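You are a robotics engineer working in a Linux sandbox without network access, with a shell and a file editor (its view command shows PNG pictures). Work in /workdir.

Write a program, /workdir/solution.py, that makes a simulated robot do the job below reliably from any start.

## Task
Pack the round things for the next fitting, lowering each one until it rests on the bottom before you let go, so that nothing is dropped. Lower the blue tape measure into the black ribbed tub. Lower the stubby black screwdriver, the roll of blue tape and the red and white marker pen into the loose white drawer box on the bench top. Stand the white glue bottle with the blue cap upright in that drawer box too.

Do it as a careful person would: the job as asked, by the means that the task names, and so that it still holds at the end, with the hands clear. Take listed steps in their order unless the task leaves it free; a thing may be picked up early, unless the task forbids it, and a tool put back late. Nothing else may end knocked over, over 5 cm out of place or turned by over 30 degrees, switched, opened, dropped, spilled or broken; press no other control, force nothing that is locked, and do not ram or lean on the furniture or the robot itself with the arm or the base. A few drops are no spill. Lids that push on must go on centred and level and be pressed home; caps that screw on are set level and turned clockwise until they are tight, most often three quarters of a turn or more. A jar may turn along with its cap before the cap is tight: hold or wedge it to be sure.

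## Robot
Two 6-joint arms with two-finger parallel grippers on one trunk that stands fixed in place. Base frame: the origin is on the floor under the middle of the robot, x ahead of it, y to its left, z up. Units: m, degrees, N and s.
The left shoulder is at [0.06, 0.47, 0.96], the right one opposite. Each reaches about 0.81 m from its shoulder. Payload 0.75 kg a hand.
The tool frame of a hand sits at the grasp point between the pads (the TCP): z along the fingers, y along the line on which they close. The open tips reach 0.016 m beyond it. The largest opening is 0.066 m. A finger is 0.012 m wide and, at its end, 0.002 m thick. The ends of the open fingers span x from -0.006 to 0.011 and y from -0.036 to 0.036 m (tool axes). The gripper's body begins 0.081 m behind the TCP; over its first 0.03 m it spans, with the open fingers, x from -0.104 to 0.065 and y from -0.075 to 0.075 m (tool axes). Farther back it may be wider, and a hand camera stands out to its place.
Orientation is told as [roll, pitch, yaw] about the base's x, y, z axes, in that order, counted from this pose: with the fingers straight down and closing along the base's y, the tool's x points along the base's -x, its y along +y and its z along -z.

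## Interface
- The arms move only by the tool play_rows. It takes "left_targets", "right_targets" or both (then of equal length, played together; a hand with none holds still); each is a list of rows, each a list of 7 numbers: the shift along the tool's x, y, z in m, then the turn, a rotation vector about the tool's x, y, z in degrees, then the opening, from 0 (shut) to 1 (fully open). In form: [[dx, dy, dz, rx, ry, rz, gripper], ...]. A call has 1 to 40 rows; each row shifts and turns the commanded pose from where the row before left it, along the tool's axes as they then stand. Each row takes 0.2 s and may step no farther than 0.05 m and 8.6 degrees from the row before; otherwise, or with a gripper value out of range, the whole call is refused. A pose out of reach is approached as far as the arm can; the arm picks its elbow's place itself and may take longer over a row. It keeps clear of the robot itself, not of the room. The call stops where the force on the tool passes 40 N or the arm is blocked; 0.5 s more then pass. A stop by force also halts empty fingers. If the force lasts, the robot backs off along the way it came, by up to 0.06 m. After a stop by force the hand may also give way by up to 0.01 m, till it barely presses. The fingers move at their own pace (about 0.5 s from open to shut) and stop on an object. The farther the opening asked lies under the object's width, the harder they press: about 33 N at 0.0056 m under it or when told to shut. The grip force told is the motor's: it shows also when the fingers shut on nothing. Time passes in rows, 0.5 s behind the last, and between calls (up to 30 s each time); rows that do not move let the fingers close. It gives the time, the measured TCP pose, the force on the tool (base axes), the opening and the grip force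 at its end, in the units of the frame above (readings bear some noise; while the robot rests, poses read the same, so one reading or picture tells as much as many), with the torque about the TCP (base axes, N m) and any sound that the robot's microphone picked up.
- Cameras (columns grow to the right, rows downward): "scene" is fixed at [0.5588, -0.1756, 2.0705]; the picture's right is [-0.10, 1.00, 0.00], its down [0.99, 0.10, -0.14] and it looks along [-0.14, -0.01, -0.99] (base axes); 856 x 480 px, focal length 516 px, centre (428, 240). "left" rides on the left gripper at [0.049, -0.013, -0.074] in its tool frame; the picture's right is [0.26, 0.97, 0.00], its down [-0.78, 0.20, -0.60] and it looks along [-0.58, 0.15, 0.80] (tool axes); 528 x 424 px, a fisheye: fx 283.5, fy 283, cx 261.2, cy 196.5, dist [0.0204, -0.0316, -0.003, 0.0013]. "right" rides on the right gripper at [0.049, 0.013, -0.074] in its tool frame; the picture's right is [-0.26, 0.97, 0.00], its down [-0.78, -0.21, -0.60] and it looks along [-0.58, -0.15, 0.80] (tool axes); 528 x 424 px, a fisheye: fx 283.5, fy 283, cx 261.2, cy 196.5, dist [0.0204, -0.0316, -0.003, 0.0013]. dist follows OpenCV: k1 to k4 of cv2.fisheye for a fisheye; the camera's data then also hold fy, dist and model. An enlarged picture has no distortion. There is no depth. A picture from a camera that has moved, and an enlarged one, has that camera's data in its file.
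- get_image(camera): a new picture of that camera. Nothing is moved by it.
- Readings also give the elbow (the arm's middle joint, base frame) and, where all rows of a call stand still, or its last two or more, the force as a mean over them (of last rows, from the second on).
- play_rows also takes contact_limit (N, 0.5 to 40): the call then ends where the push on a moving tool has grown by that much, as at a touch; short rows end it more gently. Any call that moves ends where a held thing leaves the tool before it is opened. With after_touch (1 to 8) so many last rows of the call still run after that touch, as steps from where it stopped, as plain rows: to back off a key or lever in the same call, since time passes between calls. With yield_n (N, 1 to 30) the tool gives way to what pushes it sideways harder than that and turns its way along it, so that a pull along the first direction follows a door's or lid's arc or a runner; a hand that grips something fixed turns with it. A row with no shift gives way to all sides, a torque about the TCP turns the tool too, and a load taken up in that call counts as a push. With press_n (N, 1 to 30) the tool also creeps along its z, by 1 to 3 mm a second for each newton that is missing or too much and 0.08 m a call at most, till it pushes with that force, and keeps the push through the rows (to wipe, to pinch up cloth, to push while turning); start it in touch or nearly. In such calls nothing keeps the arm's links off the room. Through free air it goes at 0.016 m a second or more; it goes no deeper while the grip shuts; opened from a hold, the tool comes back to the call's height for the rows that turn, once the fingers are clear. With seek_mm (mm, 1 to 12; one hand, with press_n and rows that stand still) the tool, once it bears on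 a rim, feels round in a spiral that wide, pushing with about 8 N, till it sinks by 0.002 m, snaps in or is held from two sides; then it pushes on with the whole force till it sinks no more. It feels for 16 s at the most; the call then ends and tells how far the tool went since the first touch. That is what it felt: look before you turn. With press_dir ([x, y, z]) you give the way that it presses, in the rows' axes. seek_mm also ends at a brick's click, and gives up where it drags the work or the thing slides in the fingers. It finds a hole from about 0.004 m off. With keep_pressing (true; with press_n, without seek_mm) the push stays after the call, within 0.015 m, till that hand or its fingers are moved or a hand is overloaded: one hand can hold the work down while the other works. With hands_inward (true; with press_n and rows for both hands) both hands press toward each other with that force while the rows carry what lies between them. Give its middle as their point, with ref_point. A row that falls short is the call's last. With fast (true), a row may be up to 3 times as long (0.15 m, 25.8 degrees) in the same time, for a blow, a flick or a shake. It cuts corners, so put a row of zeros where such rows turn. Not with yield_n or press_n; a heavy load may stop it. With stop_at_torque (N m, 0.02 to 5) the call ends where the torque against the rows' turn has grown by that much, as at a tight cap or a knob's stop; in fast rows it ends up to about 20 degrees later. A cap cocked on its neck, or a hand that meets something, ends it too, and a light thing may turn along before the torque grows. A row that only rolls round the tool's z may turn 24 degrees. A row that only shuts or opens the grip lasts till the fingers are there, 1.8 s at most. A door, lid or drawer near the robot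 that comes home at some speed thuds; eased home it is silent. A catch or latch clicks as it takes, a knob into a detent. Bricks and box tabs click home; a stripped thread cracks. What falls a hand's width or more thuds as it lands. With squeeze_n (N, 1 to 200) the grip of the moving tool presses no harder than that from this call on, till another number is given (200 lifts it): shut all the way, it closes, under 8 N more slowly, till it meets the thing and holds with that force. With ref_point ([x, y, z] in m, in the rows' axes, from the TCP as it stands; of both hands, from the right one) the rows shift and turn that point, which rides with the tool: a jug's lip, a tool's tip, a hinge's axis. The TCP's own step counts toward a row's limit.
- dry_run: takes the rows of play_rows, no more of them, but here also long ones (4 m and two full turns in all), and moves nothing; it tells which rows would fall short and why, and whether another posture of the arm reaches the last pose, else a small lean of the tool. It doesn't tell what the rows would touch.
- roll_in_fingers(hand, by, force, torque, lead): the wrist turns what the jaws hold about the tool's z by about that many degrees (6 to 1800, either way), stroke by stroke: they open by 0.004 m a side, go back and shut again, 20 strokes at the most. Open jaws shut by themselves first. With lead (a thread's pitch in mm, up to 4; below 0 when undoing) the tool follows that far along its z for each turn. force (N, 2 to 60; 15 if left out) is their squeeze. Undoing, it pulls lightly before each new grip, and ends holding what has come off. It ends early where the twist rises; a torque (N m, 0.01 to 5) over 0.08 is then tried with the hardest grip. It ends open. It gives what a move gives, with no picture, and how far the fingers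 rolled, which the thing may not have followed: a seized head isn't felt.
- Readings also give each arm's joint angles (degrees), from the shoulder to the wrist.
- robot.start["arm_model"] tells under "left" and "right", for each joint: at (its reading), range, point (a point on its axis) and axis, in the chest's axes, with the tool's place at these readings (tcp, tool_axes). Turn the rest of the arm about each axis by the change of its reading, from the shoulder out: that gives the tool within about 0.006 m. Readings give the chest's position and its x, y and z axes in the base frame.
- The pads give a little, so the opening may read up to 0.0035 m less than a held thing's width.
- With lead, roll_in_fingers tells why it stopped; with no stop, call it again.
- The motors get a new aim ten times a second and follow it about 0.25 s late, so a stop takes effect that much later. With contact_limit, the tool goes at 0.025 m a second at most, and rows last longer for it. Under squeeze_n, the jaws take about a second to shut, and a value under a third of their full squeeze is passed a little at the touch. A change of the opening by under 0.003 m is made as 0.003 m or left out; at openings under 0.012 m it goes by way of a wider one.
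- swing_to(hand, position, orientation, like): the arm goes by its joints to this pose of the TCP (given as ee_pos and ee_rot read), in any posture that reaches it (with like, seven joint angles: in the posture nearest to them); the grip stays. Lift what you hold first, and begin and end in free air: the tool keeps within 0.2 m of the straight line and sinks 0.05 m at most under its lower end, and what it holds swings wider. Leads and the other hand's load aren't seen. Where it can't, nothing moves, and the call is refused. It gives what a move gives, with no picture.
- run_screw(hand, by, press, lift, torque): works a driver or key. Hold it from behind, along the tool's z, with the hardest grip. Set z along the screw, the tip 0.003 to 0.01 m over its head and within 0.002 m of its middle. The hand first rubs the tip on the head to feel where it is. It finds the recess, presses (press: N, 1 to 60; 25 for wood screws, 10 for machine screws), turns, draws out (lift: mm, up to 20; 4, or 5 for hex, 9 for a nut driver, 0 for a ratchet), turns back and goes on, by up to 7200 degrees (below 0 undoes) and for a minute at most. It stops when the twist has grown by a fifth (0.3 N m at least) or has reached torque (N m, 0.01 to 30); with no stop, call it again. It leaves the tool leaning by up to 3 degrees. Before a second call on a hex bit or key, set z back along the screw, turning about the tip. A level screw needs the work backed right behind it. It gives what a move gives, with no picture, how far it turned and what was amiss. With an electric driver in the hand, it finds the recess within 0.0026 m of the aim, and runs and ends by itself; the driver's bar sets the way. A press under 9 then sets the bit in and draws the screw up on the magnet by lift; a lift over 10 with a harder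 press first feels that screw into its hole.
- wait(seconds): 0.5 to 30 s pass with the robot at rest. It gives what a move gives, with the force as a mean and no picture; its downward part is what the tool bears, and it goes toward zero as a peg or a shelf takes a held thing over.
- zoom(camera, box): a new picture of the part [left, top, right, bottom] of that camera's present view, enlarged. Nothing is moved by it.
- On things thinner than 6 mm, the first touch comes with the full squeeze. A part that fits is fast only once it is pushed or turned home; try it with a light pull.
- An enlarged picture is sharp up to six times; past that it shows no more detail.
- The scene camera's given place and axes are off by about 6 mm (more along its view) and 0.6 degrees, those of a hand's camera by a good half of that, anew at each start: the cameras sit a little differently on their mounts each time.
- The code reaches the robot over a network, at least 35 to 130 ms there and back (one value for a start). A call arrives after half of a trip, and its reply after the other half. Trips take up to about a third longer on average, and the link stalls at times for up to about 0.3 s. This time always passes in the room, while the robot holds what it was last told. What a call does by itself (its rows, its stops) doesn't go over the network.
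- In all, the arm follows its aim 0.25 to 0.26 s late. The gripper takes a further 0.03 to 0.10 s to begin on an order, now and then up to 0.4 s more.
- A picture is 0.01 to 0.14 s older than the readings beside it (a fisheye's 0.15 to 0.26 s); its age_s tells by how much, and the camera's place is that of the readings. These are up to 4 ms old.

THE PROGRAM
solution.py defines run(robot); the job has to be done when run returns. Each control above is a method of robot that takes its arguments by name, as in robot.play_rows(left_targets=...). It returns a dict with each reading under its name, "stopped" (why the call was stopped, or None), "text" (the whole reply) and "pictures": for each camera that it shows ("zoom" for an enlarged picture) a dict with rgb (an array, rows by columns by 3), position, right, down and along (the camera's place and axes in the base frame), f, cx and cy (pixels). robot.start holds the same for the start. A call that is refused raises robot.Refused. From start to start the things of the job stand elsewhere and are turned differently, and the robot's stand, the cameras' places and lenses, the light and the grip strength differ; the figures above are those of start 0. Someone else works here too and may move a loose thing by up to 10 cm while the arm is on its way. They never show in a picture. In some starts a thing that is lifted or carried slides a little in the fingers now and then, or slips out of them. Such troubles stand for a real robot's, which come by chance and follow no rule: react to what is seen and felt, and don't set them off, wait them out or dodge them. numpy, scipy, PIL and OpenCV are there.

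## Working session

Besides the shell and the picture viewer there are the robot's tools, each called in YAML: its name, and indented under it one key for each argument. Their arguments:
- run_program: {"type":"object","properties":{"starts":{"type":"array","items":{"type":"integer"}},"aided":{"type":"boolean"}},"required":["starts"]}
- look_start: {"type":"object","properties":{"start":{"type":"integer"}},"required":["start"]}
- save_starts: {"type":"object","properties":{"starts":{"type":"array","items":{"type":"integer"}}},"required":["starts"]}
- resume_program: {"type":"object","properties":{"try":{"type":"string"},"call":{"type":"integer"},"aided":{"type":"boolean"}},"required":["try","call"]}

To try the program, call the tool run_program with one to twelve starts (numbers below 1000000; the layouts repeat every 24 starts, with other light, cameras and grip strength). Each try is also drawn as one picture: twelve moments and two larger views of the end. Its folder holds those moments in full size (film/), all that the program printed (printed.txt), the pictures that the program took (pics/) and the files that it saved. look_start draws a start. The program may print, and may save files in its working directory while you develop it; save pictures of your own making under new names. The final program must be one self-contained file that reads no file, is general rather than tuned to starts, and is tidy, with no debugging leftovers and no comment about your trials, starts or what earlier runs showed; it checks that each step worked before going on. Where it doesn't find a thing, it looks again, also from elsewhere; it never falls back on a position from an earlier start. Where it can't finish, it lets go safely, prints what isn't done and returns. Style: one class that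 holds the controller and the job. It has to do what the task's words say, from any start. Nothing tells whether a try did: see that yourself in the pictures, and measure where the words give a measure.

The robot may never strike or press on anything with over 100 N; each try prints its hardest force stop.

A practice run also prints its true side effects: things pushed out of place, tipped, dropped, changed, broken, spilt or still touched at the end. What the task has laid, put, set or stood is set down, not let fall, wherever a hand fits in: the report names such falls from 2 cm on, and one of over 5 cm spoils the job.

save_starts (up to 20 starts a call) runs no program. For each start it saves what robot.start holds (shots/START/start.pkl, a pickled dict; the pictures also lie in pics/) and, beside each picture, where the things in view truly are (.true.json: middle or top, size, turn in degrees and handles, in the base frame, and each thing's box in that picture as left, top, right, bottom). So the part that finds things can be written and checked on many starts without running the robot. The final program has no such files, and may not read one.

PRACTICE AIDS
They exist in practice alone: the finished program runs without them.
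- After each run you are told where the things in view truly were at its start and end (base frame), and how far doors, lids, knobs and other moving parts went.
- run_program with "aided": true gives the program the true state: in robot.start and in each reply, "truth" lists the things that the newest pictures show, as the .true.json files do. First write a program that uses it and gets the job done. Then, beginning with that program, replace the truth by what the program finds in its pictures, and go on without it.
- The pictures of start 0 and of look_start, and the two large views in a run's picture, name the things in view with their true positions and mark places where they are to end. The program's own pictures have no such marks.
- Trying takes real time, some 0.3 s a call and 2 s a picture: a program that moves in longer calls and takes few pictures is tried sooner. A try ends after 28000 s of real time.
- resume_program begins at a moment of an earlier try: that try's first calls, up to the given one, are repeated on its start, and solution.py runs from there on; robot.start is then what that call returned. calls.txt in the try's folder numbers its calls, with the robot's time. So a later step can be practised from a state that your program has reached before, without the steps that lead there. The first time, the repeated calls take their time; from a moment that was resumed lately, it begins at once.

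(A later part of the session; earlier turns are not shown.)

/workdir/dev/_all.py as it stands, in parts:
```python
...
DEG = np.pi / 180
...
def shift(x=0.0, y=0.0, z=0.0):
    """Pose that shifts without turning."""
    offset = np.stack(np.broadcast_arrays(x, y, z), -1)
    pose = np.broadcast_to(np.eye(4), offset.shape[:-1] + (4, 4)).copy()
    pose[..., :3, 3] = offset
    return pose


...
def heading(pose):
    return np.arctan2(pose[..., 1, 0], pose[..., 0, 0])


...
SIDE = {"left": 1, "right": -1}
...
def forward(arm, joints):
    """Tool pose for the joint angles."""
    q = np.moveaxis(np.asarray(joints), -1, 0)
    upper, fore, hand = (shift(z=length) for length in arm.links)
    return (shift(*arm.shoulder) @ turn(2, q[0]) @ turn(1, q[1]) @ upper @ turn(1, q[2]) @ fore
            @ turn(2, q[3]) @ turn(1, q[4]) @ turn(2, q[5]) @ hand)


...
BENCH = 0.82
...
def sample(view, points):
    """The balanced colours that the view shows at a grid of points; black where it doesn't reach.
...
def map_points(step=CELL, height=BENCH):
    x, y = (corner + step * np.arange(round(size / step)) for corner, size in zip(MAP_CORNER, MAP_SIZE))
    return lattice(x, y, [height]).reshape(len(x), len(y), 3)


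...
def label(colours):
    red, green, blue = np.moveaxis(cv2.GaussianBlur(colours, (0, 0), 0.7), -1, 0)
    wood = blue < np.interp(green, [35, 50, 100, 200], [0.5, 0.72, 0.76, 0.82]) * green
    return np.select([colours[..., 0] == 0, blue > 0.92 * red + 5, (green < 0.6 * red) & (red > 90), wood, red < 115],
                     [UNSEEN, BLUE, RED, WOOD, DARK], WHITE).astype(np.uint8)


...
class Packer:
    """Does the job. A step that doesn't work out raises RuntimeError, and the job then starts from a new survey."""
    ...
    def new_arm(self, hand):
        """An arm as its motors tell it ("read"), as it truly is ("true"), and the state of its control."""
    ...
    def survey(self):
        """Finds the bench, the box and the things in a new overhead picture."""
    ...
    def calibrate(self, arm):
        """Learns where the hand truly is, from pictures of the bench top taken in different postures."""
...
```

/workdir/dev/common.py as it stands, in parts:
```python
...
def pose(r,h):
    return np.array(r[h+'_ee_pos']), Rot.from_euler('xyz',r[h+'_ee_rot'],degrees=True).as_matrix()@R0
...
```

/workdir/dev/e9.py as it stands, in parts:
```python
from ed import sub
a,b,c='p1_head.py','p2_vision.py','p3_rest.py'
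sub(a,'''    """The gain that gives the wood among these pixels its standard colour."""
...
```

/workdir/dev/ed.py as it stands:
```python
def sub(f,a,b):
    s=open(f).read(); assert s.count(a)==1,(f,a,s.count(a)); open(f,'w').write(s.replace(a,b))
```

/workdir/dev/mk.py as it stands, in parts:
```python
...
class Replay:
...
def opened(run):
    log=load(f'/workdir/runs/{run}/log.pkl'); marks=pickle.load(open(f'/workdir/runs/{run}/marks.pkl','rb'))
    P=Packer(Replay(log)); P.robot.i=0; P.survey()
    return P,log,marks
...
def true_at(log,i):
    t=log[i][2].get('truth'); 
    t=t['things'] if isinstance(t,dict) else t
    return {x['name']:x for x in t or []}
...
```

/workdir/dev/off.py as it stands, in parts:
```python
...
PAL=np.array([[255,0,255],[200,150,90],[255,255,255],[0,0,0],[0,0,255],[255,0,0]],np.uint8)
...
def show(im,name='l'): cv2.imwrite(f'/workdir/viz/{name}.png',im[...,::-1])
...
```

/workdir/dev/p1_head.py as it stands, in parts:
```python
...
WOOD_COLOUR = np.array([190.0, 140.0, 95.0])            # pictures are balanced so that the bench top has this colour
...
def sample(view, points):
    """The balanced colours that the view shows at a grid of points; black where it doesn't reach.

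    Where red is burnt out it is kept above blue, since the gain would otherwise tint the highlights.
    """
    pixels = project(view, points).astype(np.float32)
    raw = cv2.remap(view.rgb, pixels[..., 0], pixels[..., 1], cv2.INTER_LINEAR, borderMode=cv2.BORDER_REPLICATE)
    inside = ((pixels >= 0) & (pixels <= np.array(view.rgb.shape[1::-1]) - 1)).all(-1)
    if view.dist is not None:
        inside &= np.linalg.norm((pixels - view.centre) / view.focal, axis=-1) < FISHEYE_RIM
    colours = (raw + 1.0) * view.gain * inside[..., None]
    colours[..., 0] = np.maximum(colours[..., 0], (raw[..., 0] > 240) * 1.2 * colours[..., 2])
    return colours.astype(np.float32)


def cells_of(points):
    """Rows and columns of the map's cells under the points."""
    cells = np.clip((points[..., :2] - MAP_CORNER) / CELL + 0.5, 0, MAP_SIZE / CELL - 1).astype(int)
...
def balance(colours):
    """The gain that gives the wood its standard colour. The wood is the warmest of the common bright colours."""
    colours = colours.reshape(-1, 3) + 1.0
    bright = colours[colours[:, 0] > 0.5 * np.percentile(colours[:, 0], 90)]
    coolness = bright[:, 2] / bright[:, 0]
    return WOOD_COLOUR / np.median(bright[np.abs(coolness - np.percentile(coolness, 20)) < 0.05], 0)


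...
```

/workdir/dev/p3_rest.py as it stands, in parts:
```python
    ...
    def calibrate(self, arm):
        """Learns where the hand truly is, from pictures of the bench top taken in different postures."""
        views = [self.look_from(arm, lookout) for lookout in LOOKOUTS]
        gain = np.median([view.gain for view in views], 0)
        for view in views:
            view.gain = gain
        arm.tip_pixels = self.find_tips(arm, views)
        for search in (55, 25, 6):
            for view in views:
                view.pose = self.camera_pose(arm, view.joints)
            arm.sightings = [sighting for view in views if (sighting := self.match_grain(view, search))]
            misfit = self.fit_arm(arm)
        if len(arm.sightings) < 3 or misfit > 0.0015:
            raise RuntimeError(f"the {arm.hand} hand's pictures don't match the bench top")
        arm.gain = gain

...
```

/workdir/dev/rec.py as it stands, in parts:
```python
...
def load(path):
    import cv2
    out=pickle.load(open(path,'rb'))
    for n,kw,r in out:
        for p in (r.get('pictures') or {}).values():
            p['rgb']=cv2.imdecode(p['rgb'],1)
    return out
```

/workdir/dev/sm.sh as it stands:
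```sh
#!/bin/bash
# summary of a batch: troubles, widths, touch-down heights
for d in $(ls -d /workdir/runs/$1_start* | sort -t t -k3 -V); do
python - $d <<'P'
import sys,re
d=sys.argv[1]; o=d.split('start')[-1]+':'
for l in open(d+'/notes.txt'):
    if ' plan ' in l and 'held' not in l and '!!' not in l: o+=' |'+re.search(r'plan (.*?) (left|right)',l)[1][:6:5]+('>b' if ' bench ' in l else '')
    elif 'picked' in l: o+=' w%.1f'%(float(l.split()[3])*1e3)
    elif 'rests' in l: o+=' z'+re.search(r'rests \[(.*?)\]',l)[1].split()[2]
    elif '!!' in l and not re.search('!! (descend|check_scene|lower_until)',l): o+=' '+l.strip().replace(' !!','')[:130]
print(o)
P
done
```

run_program:
  starts: [3021,3022,3023,41000,41001,41002,41003,41004,41005,41006,41007,41008]

```text
start 3021: the program ran to its end; ended at 385 s after 207 calls; force stops 0; side effects: none; picture: runs/036_start3021/film.png
truly, at the start (base frame, m): tape measure middle [0.351, -0.258, 0.853], turned -28.0 degrees; ribbed tub middle [0.259, -0.06, 0.855], turned 172.0 degrees; stubby screwdriver middle [0.262, -0.273, 0.836], turned -100.0 degrees; drawer box middle [0.619, 0.08, 0.87], turned -83.0 degrees; masking tape middle [0.259, 0.398, 0.832], turned -165.0 degrees; marker pen middle [0.298, 0.099, 0.829], turned -65.0 degrees; glue bottle middle [0.381, 0.514, 0.902], turned -126.0 degrees; glue bottle cap middle [0.381, 0.514, 0.976], turned -126.0 degrees
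truly, at the end (base frame, m): tape measure middle [0.257, -0.059, 0.857], turned 16.0 degrees; ribbed tub middle [0.259, -0.06, 0.855], turned 172.0 degrees; stubby screwdriver middle [0.576, -0.054, 0.844], turned -151.0 degrees; drawer box middle [0.619, 0.08, 0.87], turned -83.0 degrees; masking tape middle [0.574, 0.098, 0.84], turned -75.0 degrees; marker pen middle [0.531, 0.215, 0.837], turned -135.0 degrees; glue bottle middle [0.623, 0.215, 0.91], turned -166.0 degrees
truly, parts that move: left release lever of the drawer box slides from 0 (shut) to 4 (open) mm: -0 at the start, -0 to -0 on the way, -0 at the end; first runner screw slides from 0 (shut) to 12 (open) mm: 0 at the start, 0 to 0 on the way, 0 at the end; second runner screw slides from 0 (shut) to 12 (open) mm: 0 at the start, 0 to 0 on the way, 0 at the end; third runner screw slides from 0 (shut) to 12 (open) mm: 0 at the start, 0 to 0 on the way, 0 at the end; right release lever of the drawer box slides from 0 (shut) to 4 (open) mm: -0 at the start, -0 to -0 on the way, -0 at the end; first nail slides from 0 (shut) to 14 (open) mm: 0 at the start, 0 to 0 on the way, 0 at the end; drill chuck turns from 0 (shut) to 360 (open) degrees: 0 at the start, 0 to 0 on the way, 0 at the end; drill trigger slides from 0 (shut) to 8 (open) mm: -0 at the start, -0 to -0 on the way, -0 at the end

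start 3022: the program ran to its end; ended at 412 s after 212 calls; force stops 0; side effects: none; picture: runs/036_start3022/film.png
truly, at the start (base frame, m): tape measure middle [0.514, -0.221, 0.853], turned 4.0 degrees; ribbed tub middle [0.285, -0.111, 0.855], turned -100.0 degrees; stubby screwdriver middle [0.31, -0.256, 0.836], turned 106.0 degrees; drawer box middle [0.557, 0.122, 0.87], turned 90.0 degrees; masking tape middle [0.278, 0.363, 0.832], turned 159.0 degrees; marker pen middle [0.323, 0.061, 0.829], turned 61.0 degrees; glue bottle middle [0.358, 0.541, 0.902], turned 3.0 degrees; glue bottle cap middle [0.358, 0.541, 0.976], turned 3.0 degrees; side panel middle [0.545, -0.5, 0.835], turned -90.0 degrees
truly, at the end (base frame, m): tape measure middle [0.285, -0.112, 0.857], turned 13.0 degrees; ribbed tub middle [0.285, -0.111, 0.855], turned -100.0 degrees; stubby screwdriver middle [0.558, 0.027, 0.844], turned 33.0 degrees; drawer box middle [0.557, 0.122, 0.87], turned 90.0 degrees; masking tape middle [0.581, 0.277, 0.84], turned -141.0 degrees; marker pen middle [0.497, 0.145, 0.837], turned -104.0 degrees; glue bottle middle [0.461, 0.255, 0.91], turned 4.0 degrees; glue bottle cap middle [0.461, 0.255, 0.984], turned 4.0 degrees
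truly, parts that move: first runner screw slides from 0 (shut) to 12 (open) mm: 0 at the start, 0 to 0 on the way, 0 at the end; second runner screw slides from 0 (shut) to 12 (open) mm: 0 at the start, 0 to 0 on the way, 0 at the end; first nail slides from 0 (shut) to 14 (open) mm: 0 at the start, 0 to 0 on the way, 0 at the end; left release lever of the drawer box slides from 0 (shut) to 4 (open) mm: -0 at the start, -0 to -0 on the way, -0 at the end; drill chuck turns from 0 (shut) to 360 (open) degrees: 0 at the start, 0 to 0 on the way, 0 at the end; drill battery release button turns from 0 (shut) to 12 (open) degrees: -0 at the start, -0 to -0 on the way, -0 at the end; drill trigger slides from 0 (shut) to 8 (open) mm: -0 at the start, -0 to -0 on the way, -0 at the end; third runner screw slides from 0 (shut) to 12 (open) mm: 0 at the start, 0 to 0 on the way, 0 at the end

start 3023: the program ran to its end; ended at 378 s after 213 calls; force stops 0; side effects: none; picture: runs/036_start3023/film.png
truly, at the start (base frame, m): tape measure middle [0.462, -0.262, 0.853], turned 81.0 degrees; ribbed tub middle [0.328, -0.135, 0.855], turned -68.0 degrees; stubby screwdriver middle [0.304, -0.435, 0.836], turned 162.0 degrees; drawer box middle [0.6, 0.05, 0.87], turned -90.0 degrees; masking tape middle [0.311, 0.213, 0.832], turned -11.0 degrees; marker pen middle [0.335, 0.006, 0.829], turned -175.0 degrees; glue bottle middle [0.37, 0.393, 0.902], turned -10.0 degrees; glue bottle cap middle [0.37, 0.393, 0.976], turned -10.0 degrees
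truly, at the end (base frame, m): tape measure middle [0.331, -0.135, 0.857], turned 0.0 degrees; ribbed tub middle [0.328, -0.135, 0.855], turned -67.0 degrees; stubby screwdriver middle [0.539, -0.109, 0.844], turned 91.0 degrees; drawer box middle [0.6, 0.05, 0.87], turned -90.0 degrees; masking tape middle [0.557, 0.07, 0.84], turned -41.0 degrees; marker pen middle [0.527, 0.18, 0.837], turned -150.0 degrees; glue bottle middle [0.494, 0.226, 0.91], turned -10.0 degrees
truly, parts that move: left release lever of the drawer box slides from 0 (shut) to 4 (open) mm: -0 at the start, -0 to -0 on the way, -0 at the end; first runner screw slides from 0 (shut) to 12 (open) mm: 0 at the start, 0 to 0 on the way, 0 at the end; second runner screw slides from 0 (shut) to 12 (open) mm: 0 at the start, 0 to 0 on the way, 0 at the end; right release lever of the drawer box slides from 0 (shut) to 4 (open) mm: -0 at the start, -0 to -0 on the way, -0 at the end; third runner screw slides from 0 (shut) to 12 (open) mm: 0 at the start, 0 to 0 on the way, 0 at the end; first nail slides from 0 (shut) to 14 (open) mm: 0 at the start, 0 to 0 on the way, 0 at the end; second nail slides from 0 (shut) to 14 (open) mm: 0 at the start, 0 to 0 on the way, 0 at the end; drill chuck turns from 0 (shut) to 360 (open) degrees: 0 at the start, 0 to 0 on the way, 0 at the end

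start 41000: the program ran to its end; ended at 400 s after 224 calls; force stops 0; side effects: none; picture: runs/036_start41000/film.png
truly, at the start (base frame, m): tape measure middle [0.417, -0.321, 0.853], turned 64.0 degrees; ribbed tub middle [0.33, -0.15, 0.855], turned -90.0 degrees; stubby screwdriver middle [0.306, -0.282, 0.836], turned 118.0 degrees; drawer box middle [0.6, 0.05, 0.87], turned -90.0 degrees; masking tape middle [0.331, 0.296, 0.832], turned -171.0 degrees; marker pen middle [0.294, 0.083, 0.829], turned 136.0 degrees; glue bottle middle [0.46, 0.405, 0.902], turned 5.0 degrees; glue bottle cap middle [0.46, 0.405, 0.976], turned 5.0 degrees
truly, at the end (base frame, m): tape measure middle [0.327, -0.148, 0.857], turned 15.0 degrees; ribbed tub middle [0.33, -0.15, 0.855], turned -90.0 degrees; stubby screwdriver middle [0.54, -0.084, 0.844], turned -163.0 degrees; drawer box middle [0.6, 0.05, 0.87], turned -90.0 degrees; masking tape middle [0.543, 0.06, 0.84], turned 135.0 degrees; marker pen middle [0.553, 0.169, 0.837], turned 151.0 degrees; glue bottle middle [0.598, 0.231, 0.91], turned -35.0 degrees
truly, parts that move: left release lever of the drawer box slides from 0 (shut) to 4 (open) mm: -0 at the start, -0 to -0 on the way, -0 at the end; first runner screw slides from 0 (shut) to 12 (open) mm: 0 at the start, 0 to 0 on the way, 0 at the end; second runner screw slides from 0 (shut) to 12 (open) mm: 0 at the start, 0 to 0 on the way, 0 at the end; right release lever of the drawer box slides from 0 (shut) to 4 (open) mm: -0 at the start, -0 to -0 on the way, -0 at the end; first nail slides from 0 (shut) to 14 (open) mm: 0 at the start, 0 to 0 on the way, 0 at the end; second nail slides from 0 (shut) to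 14 (open) mm: 0 at the start, 0 to 0 on the way, 0 at the end; third runner screw slides from 0 (shut) to 12 (open) mm: 0 at the start, 0 to 0 on the way, 0 at the end; drill chuck turns from 0 (shut) to 360 (open) degrees: 0 at the start, 0 to 0 on the way, 0 at the end
Trouble: the screwdriver is no longer where it was

start 41001: the program ran to its end; ended at 420 s after 248 calls; force stops 0; side effects: none; picture: runs/036_start41001/film.png
truly, at the start (base frame, m): tape measure middle [0.445, -0.28, 0.853], turned 67.0 degrees; ribbed tub middle [0.309, -0.081, 0.855], turned -5.0 degrees; stubby screwdriver middle [0.315, -0.33, 0.836], turned 141.0 degrees; drawer box middle [0.678, 0.096, 0.87], turned 86.0 degrees; masking tape middle [0.411, 0.349, 0.832], turned 87.0 degrees; marker pen middle [0.377, 0.156, 0.829], turned -124.0 degrees; glue bottle middle [0.425, 0.549, 0.902], turned -149.0 degrees; glue bottle cap middle [0.425, 0.549, 0.976], turned -149.0 degrees
truly, at the end (base frame, m): tape measure middle [0.304, -0.081, 0.857], turned 0.0 degrees; ribbed tub middle [0.309, -0.081, 0.855], turned -5.0 degrees; stubby screwdriver middle [0.708, 0.24, 0.844], turned 0.0 degrees; drawer box middle [0.678, 0.096, 0.87], turned 86.0 degrees; masking tape middle [0.632, 0.096, 0.84], turned 145.0 degrees; marker pen middle [0.633, 0.195, 0.837], turned -15.0 degrees; glue bottle middle [0.605, 0.279, 0.91], turned -150.0 degrees
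truly, parts that move: first runner screw slides from 0 (shut) to 12 (open) mm: 0 at the start, 0 to 0 on the way, 0 at the end; second runner screw slides from 0 (shut) to 12 (open) mm: 0 at the start, 0 to 0 on the way, 0 at the end; third runner screw slides from 0 (shut) to 12 (open) mm: 0 at the start, 0 to 0 on the way, 0 at the end; left release lever of the drawer box slides from 0 (shut) to 4 (open) mm: -0 at the start, -0 to -0 on the way, -0 at the end; first nail slides from 0 (shut) to 14 (open) mm: 0 at the start, 0 to 0 on the way, 0 at the end; second nail slides from 0 (shut) to 14 (open) mm: 0 at the start, 0 to 0 on the way, 0 at the end; drill chuck turns from 0 (shut) to 360 (open) degrees: 0 at the start, 0 to 0 on the way, 0 at the end; right release lever of the drawer box slides from 0 (shut) to 4 (open) mm: -0 at the start, -0 to -0 on the way, -0 at the end

start 41002: the program ran to its end; ended at 426 s after 217 calls; force stops 0; side effects: none; picture: runs/036_start41002/film.png
truly, at the start (base frame, m): tape measure middle [0.415, -0.214, 0.853], turned -125.0 degrees; ribbed tub middle [0.259, -0.051, 0.855], turned 80.0 degrees; stubby screwdriver middle [0.219, -0.241, 0.836], turned 87.0 degrees; drawer box middle [0.55, 0.1, 0.87], turned -90.0 degrees; masking tape middle [0.251, 0.252, 0.832], turned -85.0 degrees; marker pen middle [0.243, 0.106, 0.829], turned -73.0 degrees; glue bottle middle [0.276, 0.439, 0.902], turned -72.0 degrees; glue bottle cap middle [0.276, 0.439, 0.976], turned -72.0 degrees
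truly, at the end (base frame, m): tape measure middle [0.256, -0.05, 0.857], turned 166.0 degrees; ribbed tub middle [0.259, -0.051, 0.855], turned 80.0 degrees; stubby screwdriver middle [0.519, -0.015, 0.844], turned -120.0 degrees; drawer box middle [0.55, 0.1, 0.87], turned -90.0 degrees; masking tape middle [0.477, 0.133, 0.84], turned -96.0 degrees; marker pen middle [0.516, 0.241, 0.837], turned -44.0 degrees; glue bottle middle [0.598, 0.254, 0.91], turned -152.0 degrees
truly, parts that move: first runner screw slides from 0 (shut) to 12 (open) mm: 0 at the start, 0 to 0 on the way, 0 at the end; second runner screw slides from 0 (shut) to 12 (open) mm: 0 at the start, 0 to 0 on the way, 0 at the end; third runner screw slides from 0 (shut) to 12 (open) mm: 0 at the start, 0 to 0 on the way, 0 at the end; right release lever of the drawer box slides from 0 (shut) to 4 (open) mm: -0 at the start, -0 to -0 on the way, -0 at the end; first nail slides from 0 (shut) to 14 (open) mm: 0 at the start, 0 to 0 on the way, 0 at the end; drill chuck turns from 0 (shut) to 360 (open) degrees: 0 at the start, 0 to 0 on the way, 0 at the end; drill battery release button turns from 0 (shut) to 12 (open) degrees: -0 at the start, -0 to -0 on the way, -0 at the end; drill trigger slides from 0 (shut) to 8 (open) mm: -0 at the start, -0 to -0 on the way, -0 at the end
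Trouble: the screwdriver can't be reached

start 41003: the program ran to its end; ended at 367 s after 209 calls; force stops 0; side effects: none; picture: runs/036_start41003/film.png
truly, at the start (base frame, m): tape measure middle [0.439, -0.319, 0.853], turned 6.0 degrees; ribbed tub middle [0.331, -0.136, 0.855], turned -14.0 degrees; stubby screwdriver middle [0.304, -0.279, 0.836], turned 128.0 degrees; drawer box middle [0.6, 0.05, 0.87], turned -90.0 degrees; masking tape middle [0.308, 0.177, 0.832], turned -146.0 degrees; marker pen middle [0.309, 0.01, 0.829], turned 151.0 degrees; glue bottle middle [0.42, 0.462, 0.902], turned 123.0 degrees; glue bottle cap middle [0.42, 0.462, 0.976], turned 123.0 degrees
truly, at the end (base frame, m): tape measure middle [0.33, -0.136, 0.857], turned 1.0 degrees; ribbed tub middle [0.331, -0.136, 0.855], turned -14.0 degrees; stubby screwdriver middle [0.588, -0.066, 0.844], turned 19.0 degrees; drawer box middle [0.6, 0.05, 0.87], turned -90.0 degrees; masking tape middle [0.545, 0.057, 0.84], turned 179.0 degrees; marker pen middle [0.557, 0.168, 0.837], turned 151.0 degrees; glue bottle middle [0.588, 0.23, 0.91], turned 72.0 degrees
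truly, parts that move: left release lever of the drawer box slides from 0 (shut) to 4 (open) mm: -0 at the start, -0 to -0 on the way, -0 at the end; first runner screw slides from 0 (shut) to 12 (open) mm: 0 at the start, 0 to 0 on the way, 0 at the end; second runner screw slides from 0 (shut) to 12 (open) mm: 0 at the start, 0 to 0 on the way, 0 at the end; right release lever of the drawer box slides from 0 (shut) to 4 (open) mm: -0 at the start, -0 to -0 on the way, -0 at the end; drill chuck turns from 0 (shut) to 360 (open) degrees: 0 at the start, 0 to 0 on the way, 0 at the end; drill battery release button turns from 0 (shut) to 12 (open) degrees: -0 at the start, -0 to -0 on the way, -0 at the end; drill trigger slides from 0 (shut) to 8 (open) mm: -0 at the start, -0 to -0 on the way, -0 at the end; direction switch slides from 0 (shut) to 8 (open) mm: 0 at the start, 0 to 0 on the way, 0 at the end

start 41004: the program ran to its end; ended at 467 s after 261 calls; force stops 0; side effects: none; picture: runs/036_start41004/film.png
truly, at the start (base frame, m): tape measure middle [0.433, -0.151, 0.853], turned 8.0 degrees; ribbed tub middle [0.33, -0.05, 0.855], turned -90.0 degrees; stubby screwdriver middle [0.37, -0.279, 0.836], turned -112.0 degrees; drawer box middle [0.67, 0.119, 0.87], turned 91.0 degrees; masking tape middle [0.359, 0.365, 0.832], turned 66.0 degrees; marker pen middle [0.342, 0.12, 0.829], turned 100.0 degrees; glue bottle middle [0.332, 0.534, 0.902], turned 129.0 degrees; glue bottle cap middle [0.332, 0.534, 0.976], turned 129.0 degrees
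truly, at the end (base frame, m): tape measure middle [0.331, -0.048, 0.857], turned 15.0 degrees; ribbed tub middle [0.33, -0.05, 0.855], turned -90.0 degrees; stubby screwdriver middle [0.582, 0.261, 0.844], turned -137.0 degrees; drawer box middle [0.67, 0.119, 0.87], turned 91.0 degrees; masking tape middle [0.626, 0.116, 0.84], turned 108.0 degrees; marker pen middle [0.681, 0.191, 0.837], turned 150.0 degrees; glue bottle middle [0.676, 0.296, 0.91], turned 54.0 degrees
truly, parts that move: first runner screw slides from 0 (shut) to 12 (open) mm: 0 at the start, 0 to 0 on the way, 0 at the end; second runner screw slides from 0 (shut) to 12 (open) mm: 0 at the start, 0 to 0 on the way, 0 at the end; third runner screw slides from 0 (shut) to 12 (open) mm: 0 at the start, 0 to 0 on the way, 0 at the end; left release lever of the drawer box slides from 0 (shut) to 4 (open) mm: -0 at the start, -0 to -0 on the way, -0 at the end; first nail slides from 0 (shut) to 14 (open) mm: 0 at the start, 0 to 0 on the way, 0 at the end; second nail slides from 0 (shut) to 14 (open) mm: 0 at the start, 0 to 0 on the way, 0 at the end; right release lever of the drawer box slides from 0 (shut) to 4 (open) mm: -0 at the start, -0 to -0 on the way, -0 at the end; drill chuck turns from 0 (shut) to 360 (open) degrees: 0 at the start, 0 to 0 on the way, 0 at the end
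Trouble: the screwdriver is no longer where it was

start 41005: the program ran to its end; ended at 353 s after 212 calls; force stops 0; side effects: none; picture: runs/036_start41005/film.png
truly, at the start (base frame, m): tape measure middle [0.4, -0.387, 0.853], turned 15.0 degrees; ribbed tub middle [0.33, -0.15, 0.855], turned -90.0 degrees; stubby screwdriver middle [0.362, -0.284, 0.836], turned -89.0 degrees; drawer box middle [0.634, 0.036, 0.87], turned 100.0 degrees; masking tape middle [0.327, 0.248, 0.832], turned -169.0 degrees; marker pen middle [0.33, 0.076, 0.829], turned -91.0 degrees; glue bottle middle [0.4, 0.491, 0.902], turned -140.0 degrees; glue bottle cap middle [0.4, 0.491, 0.976], turned -140.0 degrees
truly, at the end (base frame, m): tape measure middle [0.329, -0.149, 0.857], turned 15.0 degrees; ribbed tub middle [0.33, -0.15, 0.855], turned -90.0 degrees; stubby screwdriver middle [0.601, -0.116, 0.844], turned -165.0 degrees; drawer box middle [0.634, 0.036, 0.87], turned 100.0 degrees; masking tape middle [0.59, 0.047, 0.84], turned 162.0 degrees; marker pen middle [0.58, 0.155, 0.837], turned 0.0 degrees; glue bottle middle [0.642, 0.218, 0.91], turned 144.0 degrees
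truly, parts that move: right release lever of the drawer box slides from 0 (shut) to 4 (open) mm: -0 at the start, -0 to -0 on the way, -0 at the end; first runner screw slides from 0 (shut) to 12 (open) mm: 0 at the start, 0 to 0 on the way, 0 at the end; second runner screw slides from 0 (shut) to 12 (open) mm: 0 at the start, 0 to 0 on the way, 0 at the end; left release lever of the drawer box slides from 0 (shut) to 4 (open) mm: -0 at the start, -0 to -0 on the way, -0 at the end; third runner screw slides from 0 (shut) to 12 (open) mm: 0 at the start, 0 to 0 on the way, 0 at the end; drill chuck turns from 0 (shut) to 360 (open) degrees: 0 at the start, 0 to 0 on the way, 0 at the end; drill trigger slides from 0 (shut) to 8 (open) mm: -0 at the start, -0 to -0 on the way, -0 at the end; drill battery release button turns from 0 (shut) to 12 (open) degrees: -0 at the start, -0 to -0 on the way, -0 at the end

start 41006: the program ran to its end; ended at 491 s after 264 calls; force stops 0; side effects: none; picture: runs/036_start41006/film.png
truly, at the start (base frame, m): tape measure middle [0.447, -0.231, 0.853], turned -19.0 degrees; ribbed tub middle [0.289, -0.166, 0.855], turned -105.0 degrees; stubby screwdriver middle [0.322, -0.39, 0.836], turned -132.0 degrees; drawer box middle [0.586, 0.107, 0.87], turned 96.0 degrees; masking tape middle [0.281, 0.251, 0.832], turned 60.0 degrees; marker pen middle [0.315, 0.064, 0.829], turned -128.0 degrees; glue bottle middle [0.271, 0.415, 0.902], turned 132.0 degrees; glue bottle cap middle [0.271, 0.415, 0.976], turned 132.0 degrees
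truly, at the end (base frame, m): tape measure middle [0.293, -0.162, 0.857], turned 2.0 degrees; ribbed tub middle [0.289, -0.166, 0.855], turned -105.0 degrees; stubby screwdriver middle [0.625, 0.181, 0.844], turned -34.0 degrees; drawer box middle [0.586, 0.107, 0.87], turned 96.0 degrees; masking tape middle [0.526, 0.123, 0.84], turned 30.0 degrees; marker pen middle [0.534, 0.245, 0.838], turned -150.0 degrees; glue bottle middle [0.459, 0.269, 0.91], turned 111.0 degrees; glue bottle cap middle [0.459, 0.269, 0.984], turned 111.0 degrees
truly, parts that move: right release lever of the drawer box slides from 0 (shut) to 4 (open) mm: -0 at the start, -0 to -0 on the way, -0 at the end; first runner screw slides from 0 (shut) to 12 (open) mm: 0 at the start, 0 to 0 on the way, 0 at the end; second runner screw slides from 0 (shut) to 12 (open) mm: 0 at the start, 0 to 0 on the way, 0 at the end; left release lever of the drawer box slides from 0 (shut) to 4 (open) mm: -0 at the start, -0 to -0 on the way, -0 at the end; first nail slides from 0 (shut) to 14 (open) mm: 0 at the start, 0 to 0 on the way, 0 at the end; drill chuck turns from 0 (shut) to 360 (open) degrees: 0 at the start, 0 to 0 on the way, 0 at the end; third runner screw slides from 0 (shut) to 12 (open) mm: 0 at the start, 0 to 0 on the way, 0 at the end; third nail slides from 0 (shut) to 14 (open) mm: 0 at the start, 0 to 0 on the way, 0 at the end
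Trouble: the marker is no longer where it was

start 41007: the program ran to its end; ended at 367 s after 211 calls; force stops 0; side effects: none; picture: runs/036_start41007/film.png
truly, at the start (base frame, m): tape measure middle [0.537, -0.266, 0.853], turned 139.0 degrees; ribbed tub middle [0.308, -0.164, 0.855], turned -164.0 degrees; stubby screwdriver middle [0.309, -0.326, 0.836], turned -59.0 degrees; drawer box middle [0.6, 0.05, 0.87], turned -90.0 degrees; masking tape middle [0.313, 0.209, 0.832], turned -169.0 degrees; marker pen middle [0.294, 0.012, 0.829], turned -42.0 degrees; glue bottle middle [0.41, 0.391, 0.902], turned -92.0 degrees; glue bottle cap middle [0.41, 0.391, 0.976], turned -92.0 degrees
truly, at the end (base frame, m): tape measure middle [0.31, -0.163, 0.857], turned -1.0 degrees; ribbed tub middle [0.308, -0.164, 0.855], turned -164.0 degrees; stubby screwdriver middle [0.542, -0.082, 0.844], turned -163.0 degrees; drawer box middle [0.6, 0.05, 0.87], turned -90.0 degrees; masking tape middle [0.544, 0.068, 0.84], turned 145.0 degrees; marker pen middle [0.556, 0.18, 0.837], turned 15.0 degrees; glue bottle middle [0.505, 0.23, 0.91], turned -152.0 degrees
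truly, parts that move: left release lever of the drawer box slides from 0 (shut) to 4 (open) mm: -0 at the start, -0 to -0 on the way, -0 at the end; first runner screw slides from 0 (shut) to 12 (open) mm: 0 at the start, 0 to 0 on the way, 0 at the end; second runner screw slides from 0 (shut) to 12 (open) mm: 0 at the start, 0 to 0 on the way, 0 at the end; right release lever of the drawer box slides from 0 (shut) to 4 (open) mm: -0 at the start, -0 to -0 on the way, -0 at the end; drill chuck turns from 0 (shut) to 360 (open) degrees: 0 at the start, 0 to 0 on the way, 0 at the end; drill battery release button turns from 0 (shut) to 12 (open) degrees: -0 at the start, -0 to -0 on the way, -0 at the end; direction switch slides from 0 (shut) to 8 (open) mm: 0 at the start, 0 to 0 on the way, 0 at the end; first nail slides from 0 (shut) to 14 (open) mm: 0 at the start, 0 to 0 on the way, 0 at the end

start 41008: the program ran to its end; ended at 361 s after 207 calls; force stops 0; side effects: none; picture: runs/036_start41008/film.png
truly, at the start (base frame, m): tape measure middle [0.403, -0.289, 0.853], turned 99.0 degrees; ribbed tub middle [0.33, -0.15, 0.855], turned -90.0 degrees; stubby screwdriver middle [0.327, -0.392, 0.836], turned -7.0 degrees; drawer box middle [0.621, 0.014, 0.87], turned 92.0 degrees; masking tape middle [0.331, 0.305, 0.832], turned -150.0 degrees; marker pen middle [0.316, 0.005, 0.829], turned -99.0 degrees; glue bottle middle [0.397, 0.455, 0.902], turned 109.0 degrees; glue bottle cap middle [0.397, 0.455, 0.976], turned 109.0 degrees
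truly, at the end (base frame, m): tape measure middle [0.326, -0.149, 0.857], turned 1.0 degrees; ribbed tub middle [0.33, -0.15, 0.855], turned -90.0 degrees; stubby screwdriver middle [0.577, -0.105, 0.844], turned 44.0 degrees; drawer box middle [0.621, 0.014, 0.87], turned 92.0 degrees; masking tape middle [0.578, 0.048, 0.84], turned 168.0 degrees; marker pen middle [0.572, 0.156, 0.837], turned 0.0 degrees; glue bottle middle [0.664, 0.206, 0.91], turned 30.0 degrees
truly, parts that move: right release lever of the drawer box slides from 0 (shut) to 4 (open) mm: -0 at the start, -0 to -0 on the way, -0 at the end; first runner screw slides from 0 (shut) to 12 (open) mm: 0 at the start, 0 to 0 on the way, 0 at the end; second runner screw slides from 0 (shut) to 12 (open) mm: 0 at the start, 0 to 0 on the way, 0 at the end; left release lever of the drawer box slides from 0 (shut) to 4 (open) mm: -0 at the start, -0 to -0 on the way, -0 at the end; drill chuck turns from 0 (shut) to 360 (open) degrees: 0 at the start, 0 to 0 on the way, 0 at the end; drill trigger slides from 0 (shut) to 8 (open) mm: -0 at the start, -0 to -0 on the way, -0 at the end; direction switch slides from 0 (shut) to 8 (open) mm: 0 at the start, 0 to 0 on the way, 0 at the end
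```

```bash
cd /workdir/dev; ./sm.sh 036; cat mc.py
```

```text
3021: |tm w31.6 z-1.2 |sd w34.9 z-0.5 |tr w18.1 z3.4 |mr w15.5 z3.6 |gb w27.7 z0.1
3022: |tm w32.0 z-2.2 |sd w34.3 z-3.5 |tr w17.3 z0.4 |mr w15.6 z-2. |gb w27.5 z-0.9
3023: |tm w31.6 z-1.7 |sd w34.5 z0.6 |tr w18.0 z-2.8 |mr w15.5 z-1.2 |gb w27.4 z-1.5
41000: |tm w31.7 z-1.3 |sd [75 141s] pick_up the screwdriver is no longer where it was |sd w34.3 z-0.3 |tr w15.5 z-1.2 |mr w15.5 z-1. |gb w27.4 z-1.4
41001: |tm w31.6 z0.9 |sd>b w34.4 z-1.6 |sd w34.0 z-1.1 |tr w16.2 z-0.7 |mr w15.5 z-2. |gb w27.5 z-3.4
41002: |tm w31.6 z0.1 [68 117s] plan the screwdriver can't be reached |sd w30.6 z1.3 |tr w17.3 z0.1 |mr w15.6 z-3.4 |gb w27.5 z-1.5
41003: |tm w31.6 z-0. |sd w34.3 z1.2 |tr w17.9 z-1. |mr w15.6 z0.1 |gb w27.6 z-0.
41004: |tm w31.6 z0.4 |sd>b [75 142s] pick_up the screwdriver is no longer where it was |sd>b w33.6 z-0.4 |sd w34.4 z-1.8 |tr w16.9 z-0.3 |mr w18.9 z-1.5 |gb w27.6 z0.3
41005: |tm w31.6 z-2.2 |sd w34.7 z-0.2 |tr w18.2 z-2. |mr w15.6 z-0.9 |gb w27.5 z-3.
41006: |tm w32.0 z-1.6 |sd>b w34.3 z-1.5 |sd w34.0 z-0.7 |tr w17.7 z-1.2 |mr [186 366s] pick_up the marker is no longer where it was |mr w15.5 z-2.6 |gb w27.5 z-1.5
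41007: |tm w31.6 z-1.5 |sd w34.4 z-0. |tr w17.7 z-0.4 |mr w15.5 z0.4 |gb w27.6 z-0.9
41008: |tm w31.7 z1.5 |sd w34.0 z-2.1 |tr w18.2 z0.1 |mr w15.5 z-1.5 |gb w27.7 z0.9
"""planner Monte Carlo on shuffled layouts"""
from tp import *
from multiprocessing import Pool
cv2.setNumThreads(1)
def shuffled(i,seed):
    P=state(i); rng=np.random.default_rng(abs(seed*100+i))
    for name in SHAPES: shove(P,name,rng,0,(0.04 if name=='tub' else 0.1) if seed>0 else 0.002,7 if seed>0 else 0)
    return P,rng
def shove(P,name,rng,lo,hi,yaw):
    if True:
        th=P.things.pop(name); ter=P.terrain(); room=cv2.distanceTransform((ter.heights==0).astype(np.uint8),cv2.DIST_L2,5)*CELL
        for k in range(200):
            r=rng.uniform(lo,hi); a=rng.uniform(0,7); m=th.pose[:3,3]
            pose=shift(r*np.cos(a),r*np.sin(a))@shift(*m)@turn(2,rng.uniform(-yaw,yaw))@shift(*-m)@th.pose
            pts=carry(pose,outline_points(name))
            if room[cells_of(pts)].min()>0.025 and P.bench_margin(pts).min()>(0 if name=='tub' else 0.01) and P.depth_in_box(pts).max()<0 and min(np.linalg.norm((pose[:3,3]-a.true.shoulder)[:2]) for a in P.arms.values())<0.62:
                th.pose=pose; break
        P.things[name]=th
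def sim2(P,rng):
    s=''; t=time.time(); worst=0
    for _ in range(30):
        waiting=P.waiting() if hasattr(P,'waiting') else [n for n in JOB if not P.is_packed(n) and P.tries[n]<2]
        if not waiting: break
        name=waiting[0]; P.tries[name]+=1
        try: p=P.plan(name)
        except RuntimeError as e:
            s+=f'|{name[:6:5]} x'
            P.delays[name]+=1
            continue
        s+=f"|{name[:6:5]} {p.arm.hand[0]}{'>' if p.destination=='bench' else ''} {p.cost:.0f}"
        m=p.pose[:3,3]; pose=shift(*rng.normal(0,0.003,2))@shift(*m)@turn(2,rng.normal(0,3*DEG))@shift(*-m)@p.pose
        P.things[name]=Record(name=name,pose=pose,way=0,support=BENCH+{'bench':0,'tub':TUB_FLOOR,'box':BOX_FLOOR}[p.destination])
        if p.destination=='bench' and P.relays[name]==0 and rng.random()<0.5: s+='~'; shove(P,name,rng,0.06,0.1,0.3)
        if p.destination=='bench': P.relays[name]+=1
        else: P.lowered.add(name)
    return [n for n in JOB if not P.is_packed(n)],s+f' {time.time()-t:.0f}s'
def one(a):
    return a,*sim2(*shuffled(*a))
if __name__=='__main__':
    for i in range(24): state(i)
    jobs=eval(sys.argv[1]); n=0
    for a,fail,s in Pool(2).imap(one,jobs):
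        n+=bool(fail)
        if fail or ' x' in s or len(jobs)<13: print(a,fail,s,flush=True)
    print('failed',n,'of',len(jobs))
```

```bash
cd /workdir/dev; time timeout 570 python mc.py "[(i,21) for i in range(24)]" 2>&1 | tail -20
```

```text
(12, 21) [] |tm r 2|sd x|sd r> 13~|sd l 5|tr l 4|mr l 3|gb l 1 35s
failed 0 of 24
real	5m52.404s
user	10m47.475s
sys	0m6.240s
```

```bash
cd /workdir/dev; cat > q8.py <<'E'
from mk import *
rows=[]; seen=set()
for d in sorted(glob.glob('/workdir/runs/0[1-9][0-9]_start*'))[::-1]:
    s=d.split('start')[-1]
    if s in seen or not os.path.exists(d+'/marks.pkl'): continue
    marks=pickle.load(open(d+'/marks.pkl','rb')); ch=[m for m in marks if m[1]=='check']
    if not ch: continue
    seen.add(s)
    for h,arm in ch[0][2][0].items():
        o=[]
        for si in arm.sightings[:5]:
            c=forward(arm.read,si.joints)@arm.mount; r=si.rays@c[:3,:3].T
            o.append(np.median(np.abs(c[:2,3]+r[:,:2]*(BENCH-c[2,3])/r[:,2:]-si.points).max(1))*1e3)
        rows.append((round(float(np.median(o))),round(min(o)),round(max(o)),len(arm.sightings),min(len(si.points) for si in arm.sightings),s,h,(arm.offsets/DEG).round(1).tolist()))
rows.sort(); print(len(rows),np.percentile([r[0] for r in rows],[50,90]))
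for r in rows[-5:]: print(r)
print(sorted((r[3],r[4],r[5]) for r in rows)[:6])
E
python q8.py
```

```text
130 [16.5 26. ]
(33, 27, 39, 5, 60, '41004', 'right', [-0.2, 0.0, 0.2, 1.5, -2.6, -2.1])
(34, 29, 50, 5, 25, '3004', 'left', [-2.4, 0.3, -0.2, 6.4, -2.5, 0.6])
(35, 21, 45, 5, 67, '41008', 'right', [0.7, 0.5, -0.4, -2.6, 2.7, -3.6])
(35, 30, 45, 5, 55, '46', 'right', [-1.6, -0.5, 0.6, 5.1, -2.6, -3.3])
(41, 35, 42, 5, 80, '41005', 'right', [-0.5, -0.4, 1.1, 3.2, -3.3, 2.6])
[(4, 36, '10'), (4, 109, '3004'), (5, 20, '18'), (5, 20, '3006'), (5, 20, '4'), (5, 21, '41002')]
```

```bash
cd /workdir/dev; cat > st3.py <<'E'
from mk import *
from multiprocessing import Pool
cv2.setNumThreads(1)
def one(run):
    P,log,marks=opened(run); P.travel=lambda *a,**k:None; P.reading=log[0][2]; ref=[m for m in marks if m[1]=='check'][0][2][0]; out={}
    mg=P.match_grain; g0=P.bench_grain
    for wide in (55,80):
      for off in (0,45):
        P.match_grain=lambda v,s:mg(v,wide if s==55 else s)
        P.bench_grain=np.roll(g0,off,1); res=[]
        for h in SIDE:
            arm=P.new_arm(h); P.robot.i=0; t=time.process_time()
            try: P.calibrate(arm)
            except RuntimeError: res.append((99,0,0)); continue
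            q=arm.sightings[0].joints
            res.append((np.linalg.norm((shift(y=-off/1000)@forward(arm.true,q+arm.offsets)-forward(ref[h].true,q+ref[h].offsets))[:3,3])*1e3,len(arm.sightings),time.process_time()-t))
        out[wide,off]=res
    return out
if __name__=='__main__':
    R=Pool(2).map(one,sorted(d.split('/')[-1] for d in glob.glob('/workdir/runs/036_start*'))+['034_start3004','034_start3006'])
    for k in R[0]:
        a=np.array([x for o in R for x in o[k]]); print(k,'fail',(a[:,0]==99).sum(),'dev',np.sort(a[a[:,0]<99,0])[-3:].round(1),'sightings',np.bincount(a[:,1].astype(int)),'t',a[:,2].mean().round(1))
E
time python st3.py
```

```text
(55, 0) fail 0 dev [0.2 0.2 0.5] sightings [ 0  0  0  0  1 27] t 3.0
(55, 45) fail 7 dev [0.4 0.5 0.6] sightings [ 7  0  0  0  1 20] t 2.2
(80, 0) fail 0 dev [0.4 0.5 0.5] sightings [ 0  0  0  0  2 26] t 2.9
(80, 45) fail 1 dev [0.4 0.5 0.5] sightings [ 1  0  0  0  1 26] t 2.8
real	4m11.025s
user	7m17.313s
sys	0m3.350s
```

```bash
cd /workdir/dev; sed -i 's/for search in (55, 25, 6)/for search in (80, 25, 6)/' p3_rest.py; cat c179.py; cat > q9.py <<'E'
from mk import *
log=load('cache/log179.pkl') if 1 else 0
P=Packer(Replay(log)); P.survey(); print(P.scene.gain,P.bench_corner[:2,3],heading(P.bench_corner)/DEG,list(P.things))
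raw=P.scene.rgb; col=sample(P.scene,map_points()); L=PAL[label(col)]
v=Record(**{**vars(P.scene),'gain':np.ones(3)}); r=sample(v,map_points())
b=np.clip((r[...,2]-200)*4.5,0,255).astype(np.uint8)
show(np.vstack([np.hstack([np.clip(r,0,255).astype(np.uint8),L]),np.hstack([np.dstack([b]*3),np.dstack([(P.clutter*255).astype(np.uint8)]*3)])]),'q9')
E
python q9.py
```

```text
from mk import *
log=load('cache/log179.pkl'); marks=pickle.load(open('cache/marks179.pkl','rb'))
P=Packer(Replay(log)); P.survey(); print(P.things.keys(),P.bench_corner[:2,3],heading(P.bench_corner)/DEG)
corner=P.bench_corner; goto(P,marks[1]); P.things={}; P.robot.i=31; views=[]
for h in SIDE: views+=[P.photograph_from(P.arms[h]) for _ in LOOKOUTS]
T=true_at(log,0); print({n:(t['centre'],t['yaw']) for n,t in T.items()})
for vs in ([P.scene],views,[P.scene]+views,views[:5],views[5:]):
    b=P.find_box(vs); print(b and (b.pose[:2,3],heading(b.pose)/DEG,b.quality))
P.find_things([P.scene]+views)
print({n:(t.pose[:3,3],round(t.quality,2)) for n,t in P.things.items()})
for t in sorted(P.candidates,key=lambda t:(t.name,-t.quality)):
    if t.quality>0.55 or t.name=='tub' and t.quality>0.35: print(t.name[:6],t.pose[:2,3],'%.2f'%t.quality,'%.2f'%appraise(P.look_at(t,P.scene),t.name,t.pose).bare,end=' | ')
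im=np.clip(sample(P.scene,map_points()),0,255).astype(np.uint8); L=label(sample(P.scene,map_points())); cl=P.find_clutter(L)
from dp import topview
P.clutter=cl
show(np.vstack([np.hstack([im,PAL[L]]),np.hstack([topview(P),np.clip(sample(views[3],map_points()),0,255).astype(np.uint8)])]))
[0.629 0.545 0.377] [0.097 0.741] 0.25 []
```

View /workdir/viz/q9.png

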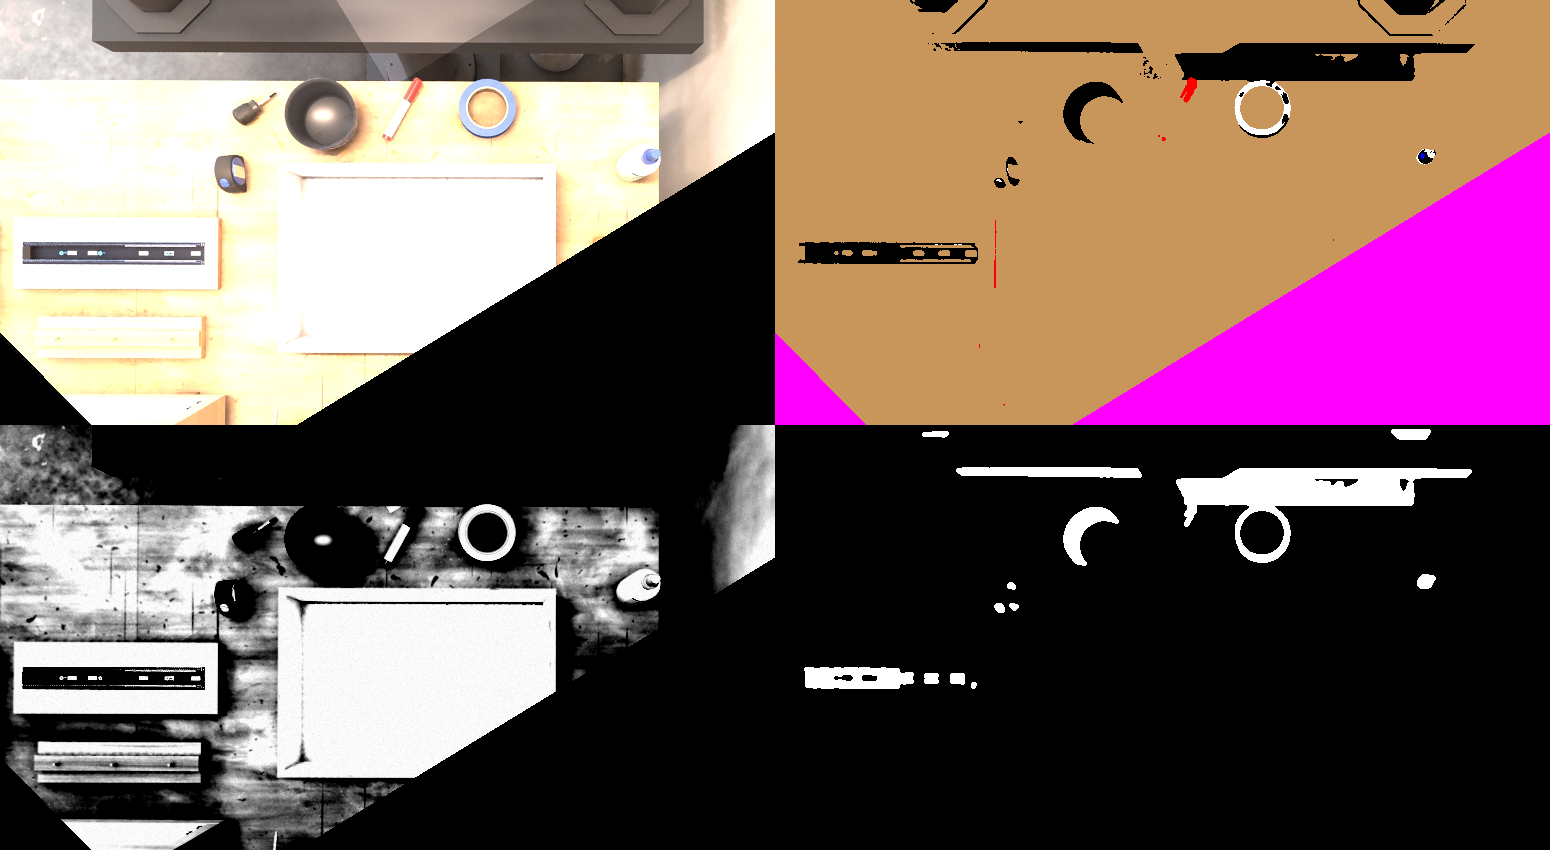

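```bash
cd /workdir/dev; cp p1_head.py p1.bak6; cp p2_vision.py p2.bak6; cp p3_rest.py p3.bak6; cat > e10.py <<'E'
from ed import sub
a,b,c='p1_head.py','p2_vision.py','p3_rest.py'
sub(a,'''    Where red is burnt out it is kept above blue, since the gain would otherwise tint the highlights.
''','''    Where red is burnt out it is kept above blue, since the gain would otherwise tint the highlights. In a picture so
    bright that even the wood's green is burnt out, blue alone tells wood from white.
''')
sub(a,'''    colours = (raw + 1.0) * view.gain * inside[..., None]
    colours[..., 0] = np.maximum(colours[..., 0], (raw[..., 0] > 240) * 1.2 * colours[..., 2])
    return colours.astype(np.float32)
''','''    colours = (raw + 1.0) * view.gain
    colours[..., 0] = np.maximum(colours[..., 0], (raw[..., 0] > 240) * 1.2 * colours[..., 2])
    if 220 * view.gain[1] < WOOD_COLOUR[1]:
        restored = np.where(raw[..., 2:] > 248, [190, 170, 160], colours[..., 2:] * WOOD_COLOUR / WOOD_COLOUR[2])
        colours = np.where(raw[..., 1:2] > 245, restored, colours)
    return (colours * inside[..., None]).astype(np.float32)
''')
sub(a,'''    """The gain that gives the wood its standard colour. The wood is the warmest of the common bright colours."""
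    colours = colours.reshape(-1, 3) + 1.0
''','''    """The gain that gives the wood its standard colour. The wood is the warmest of the common bright colours.

    Channels in which it is burnt out get the gain of blue, which burns out last.
    """
    colours = np.clip(colours.reshape(-1, 3), 1.0, 255)
''')
sub(a,'''    return WOOD_COLOUR / np.median(bright[np.abs(coolness - np.percentile(coolness, 20)) < 0.05], 0)
''','''    wood = np.median(bright[np.abs(coolness - np.percentile(coolness, 20)) < 0.05], 0)
    gain = WOOD_COLOUR / wood
    return np.where(wood > 250, np.minimum(gain, gain[2]), gain)
''')
E
python e10.py; cat >> q9.py <<'E'
T=true_at(log,0); print({n:t['centre'][:2] for n,t in T.items()}); print({n:(t.pose[:2,3],round(float(t.quality),2)) for n,t in P.things.items()})
E
python q9.py
```

```text
[0.442 0.442 0.442] [0.11  0.734] 4.75 ['box', 'screwdriver', 'tape roll', 'glue bottle', 'marker', 'tape measure', 'tub']
{'tape measure': [0.439, -0.319], 'ribbed tub': [0.331, -0.136], 'stubby screwdriver': [0.304, -0.279], 'drawer box': [0.6, 0.05], 'masking tape': [0.308, 0.177], 'marker pen': [0.309, 0.01], 'glue bottle': [0.42, 0.462], 'glue bottle cap': [0.42, 0.462]}
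{'box': (array([0.599, 0.031]), 0.46), 'screwdriver': (array([ 0.315, -0.28 ]), 0.81), 'tape roll': (array([0.321, 0.173]), 0.8), 'glue bottle': (array([0.432, 0.46 ]), 0.71), 'marker': (array([0.32 , 0.006]), 0.68), 'tape measure': (array([ 0.45 , -0.325]), 0.67), 'tub': (array([ 0.344, -0.139]), 0.63)}
```

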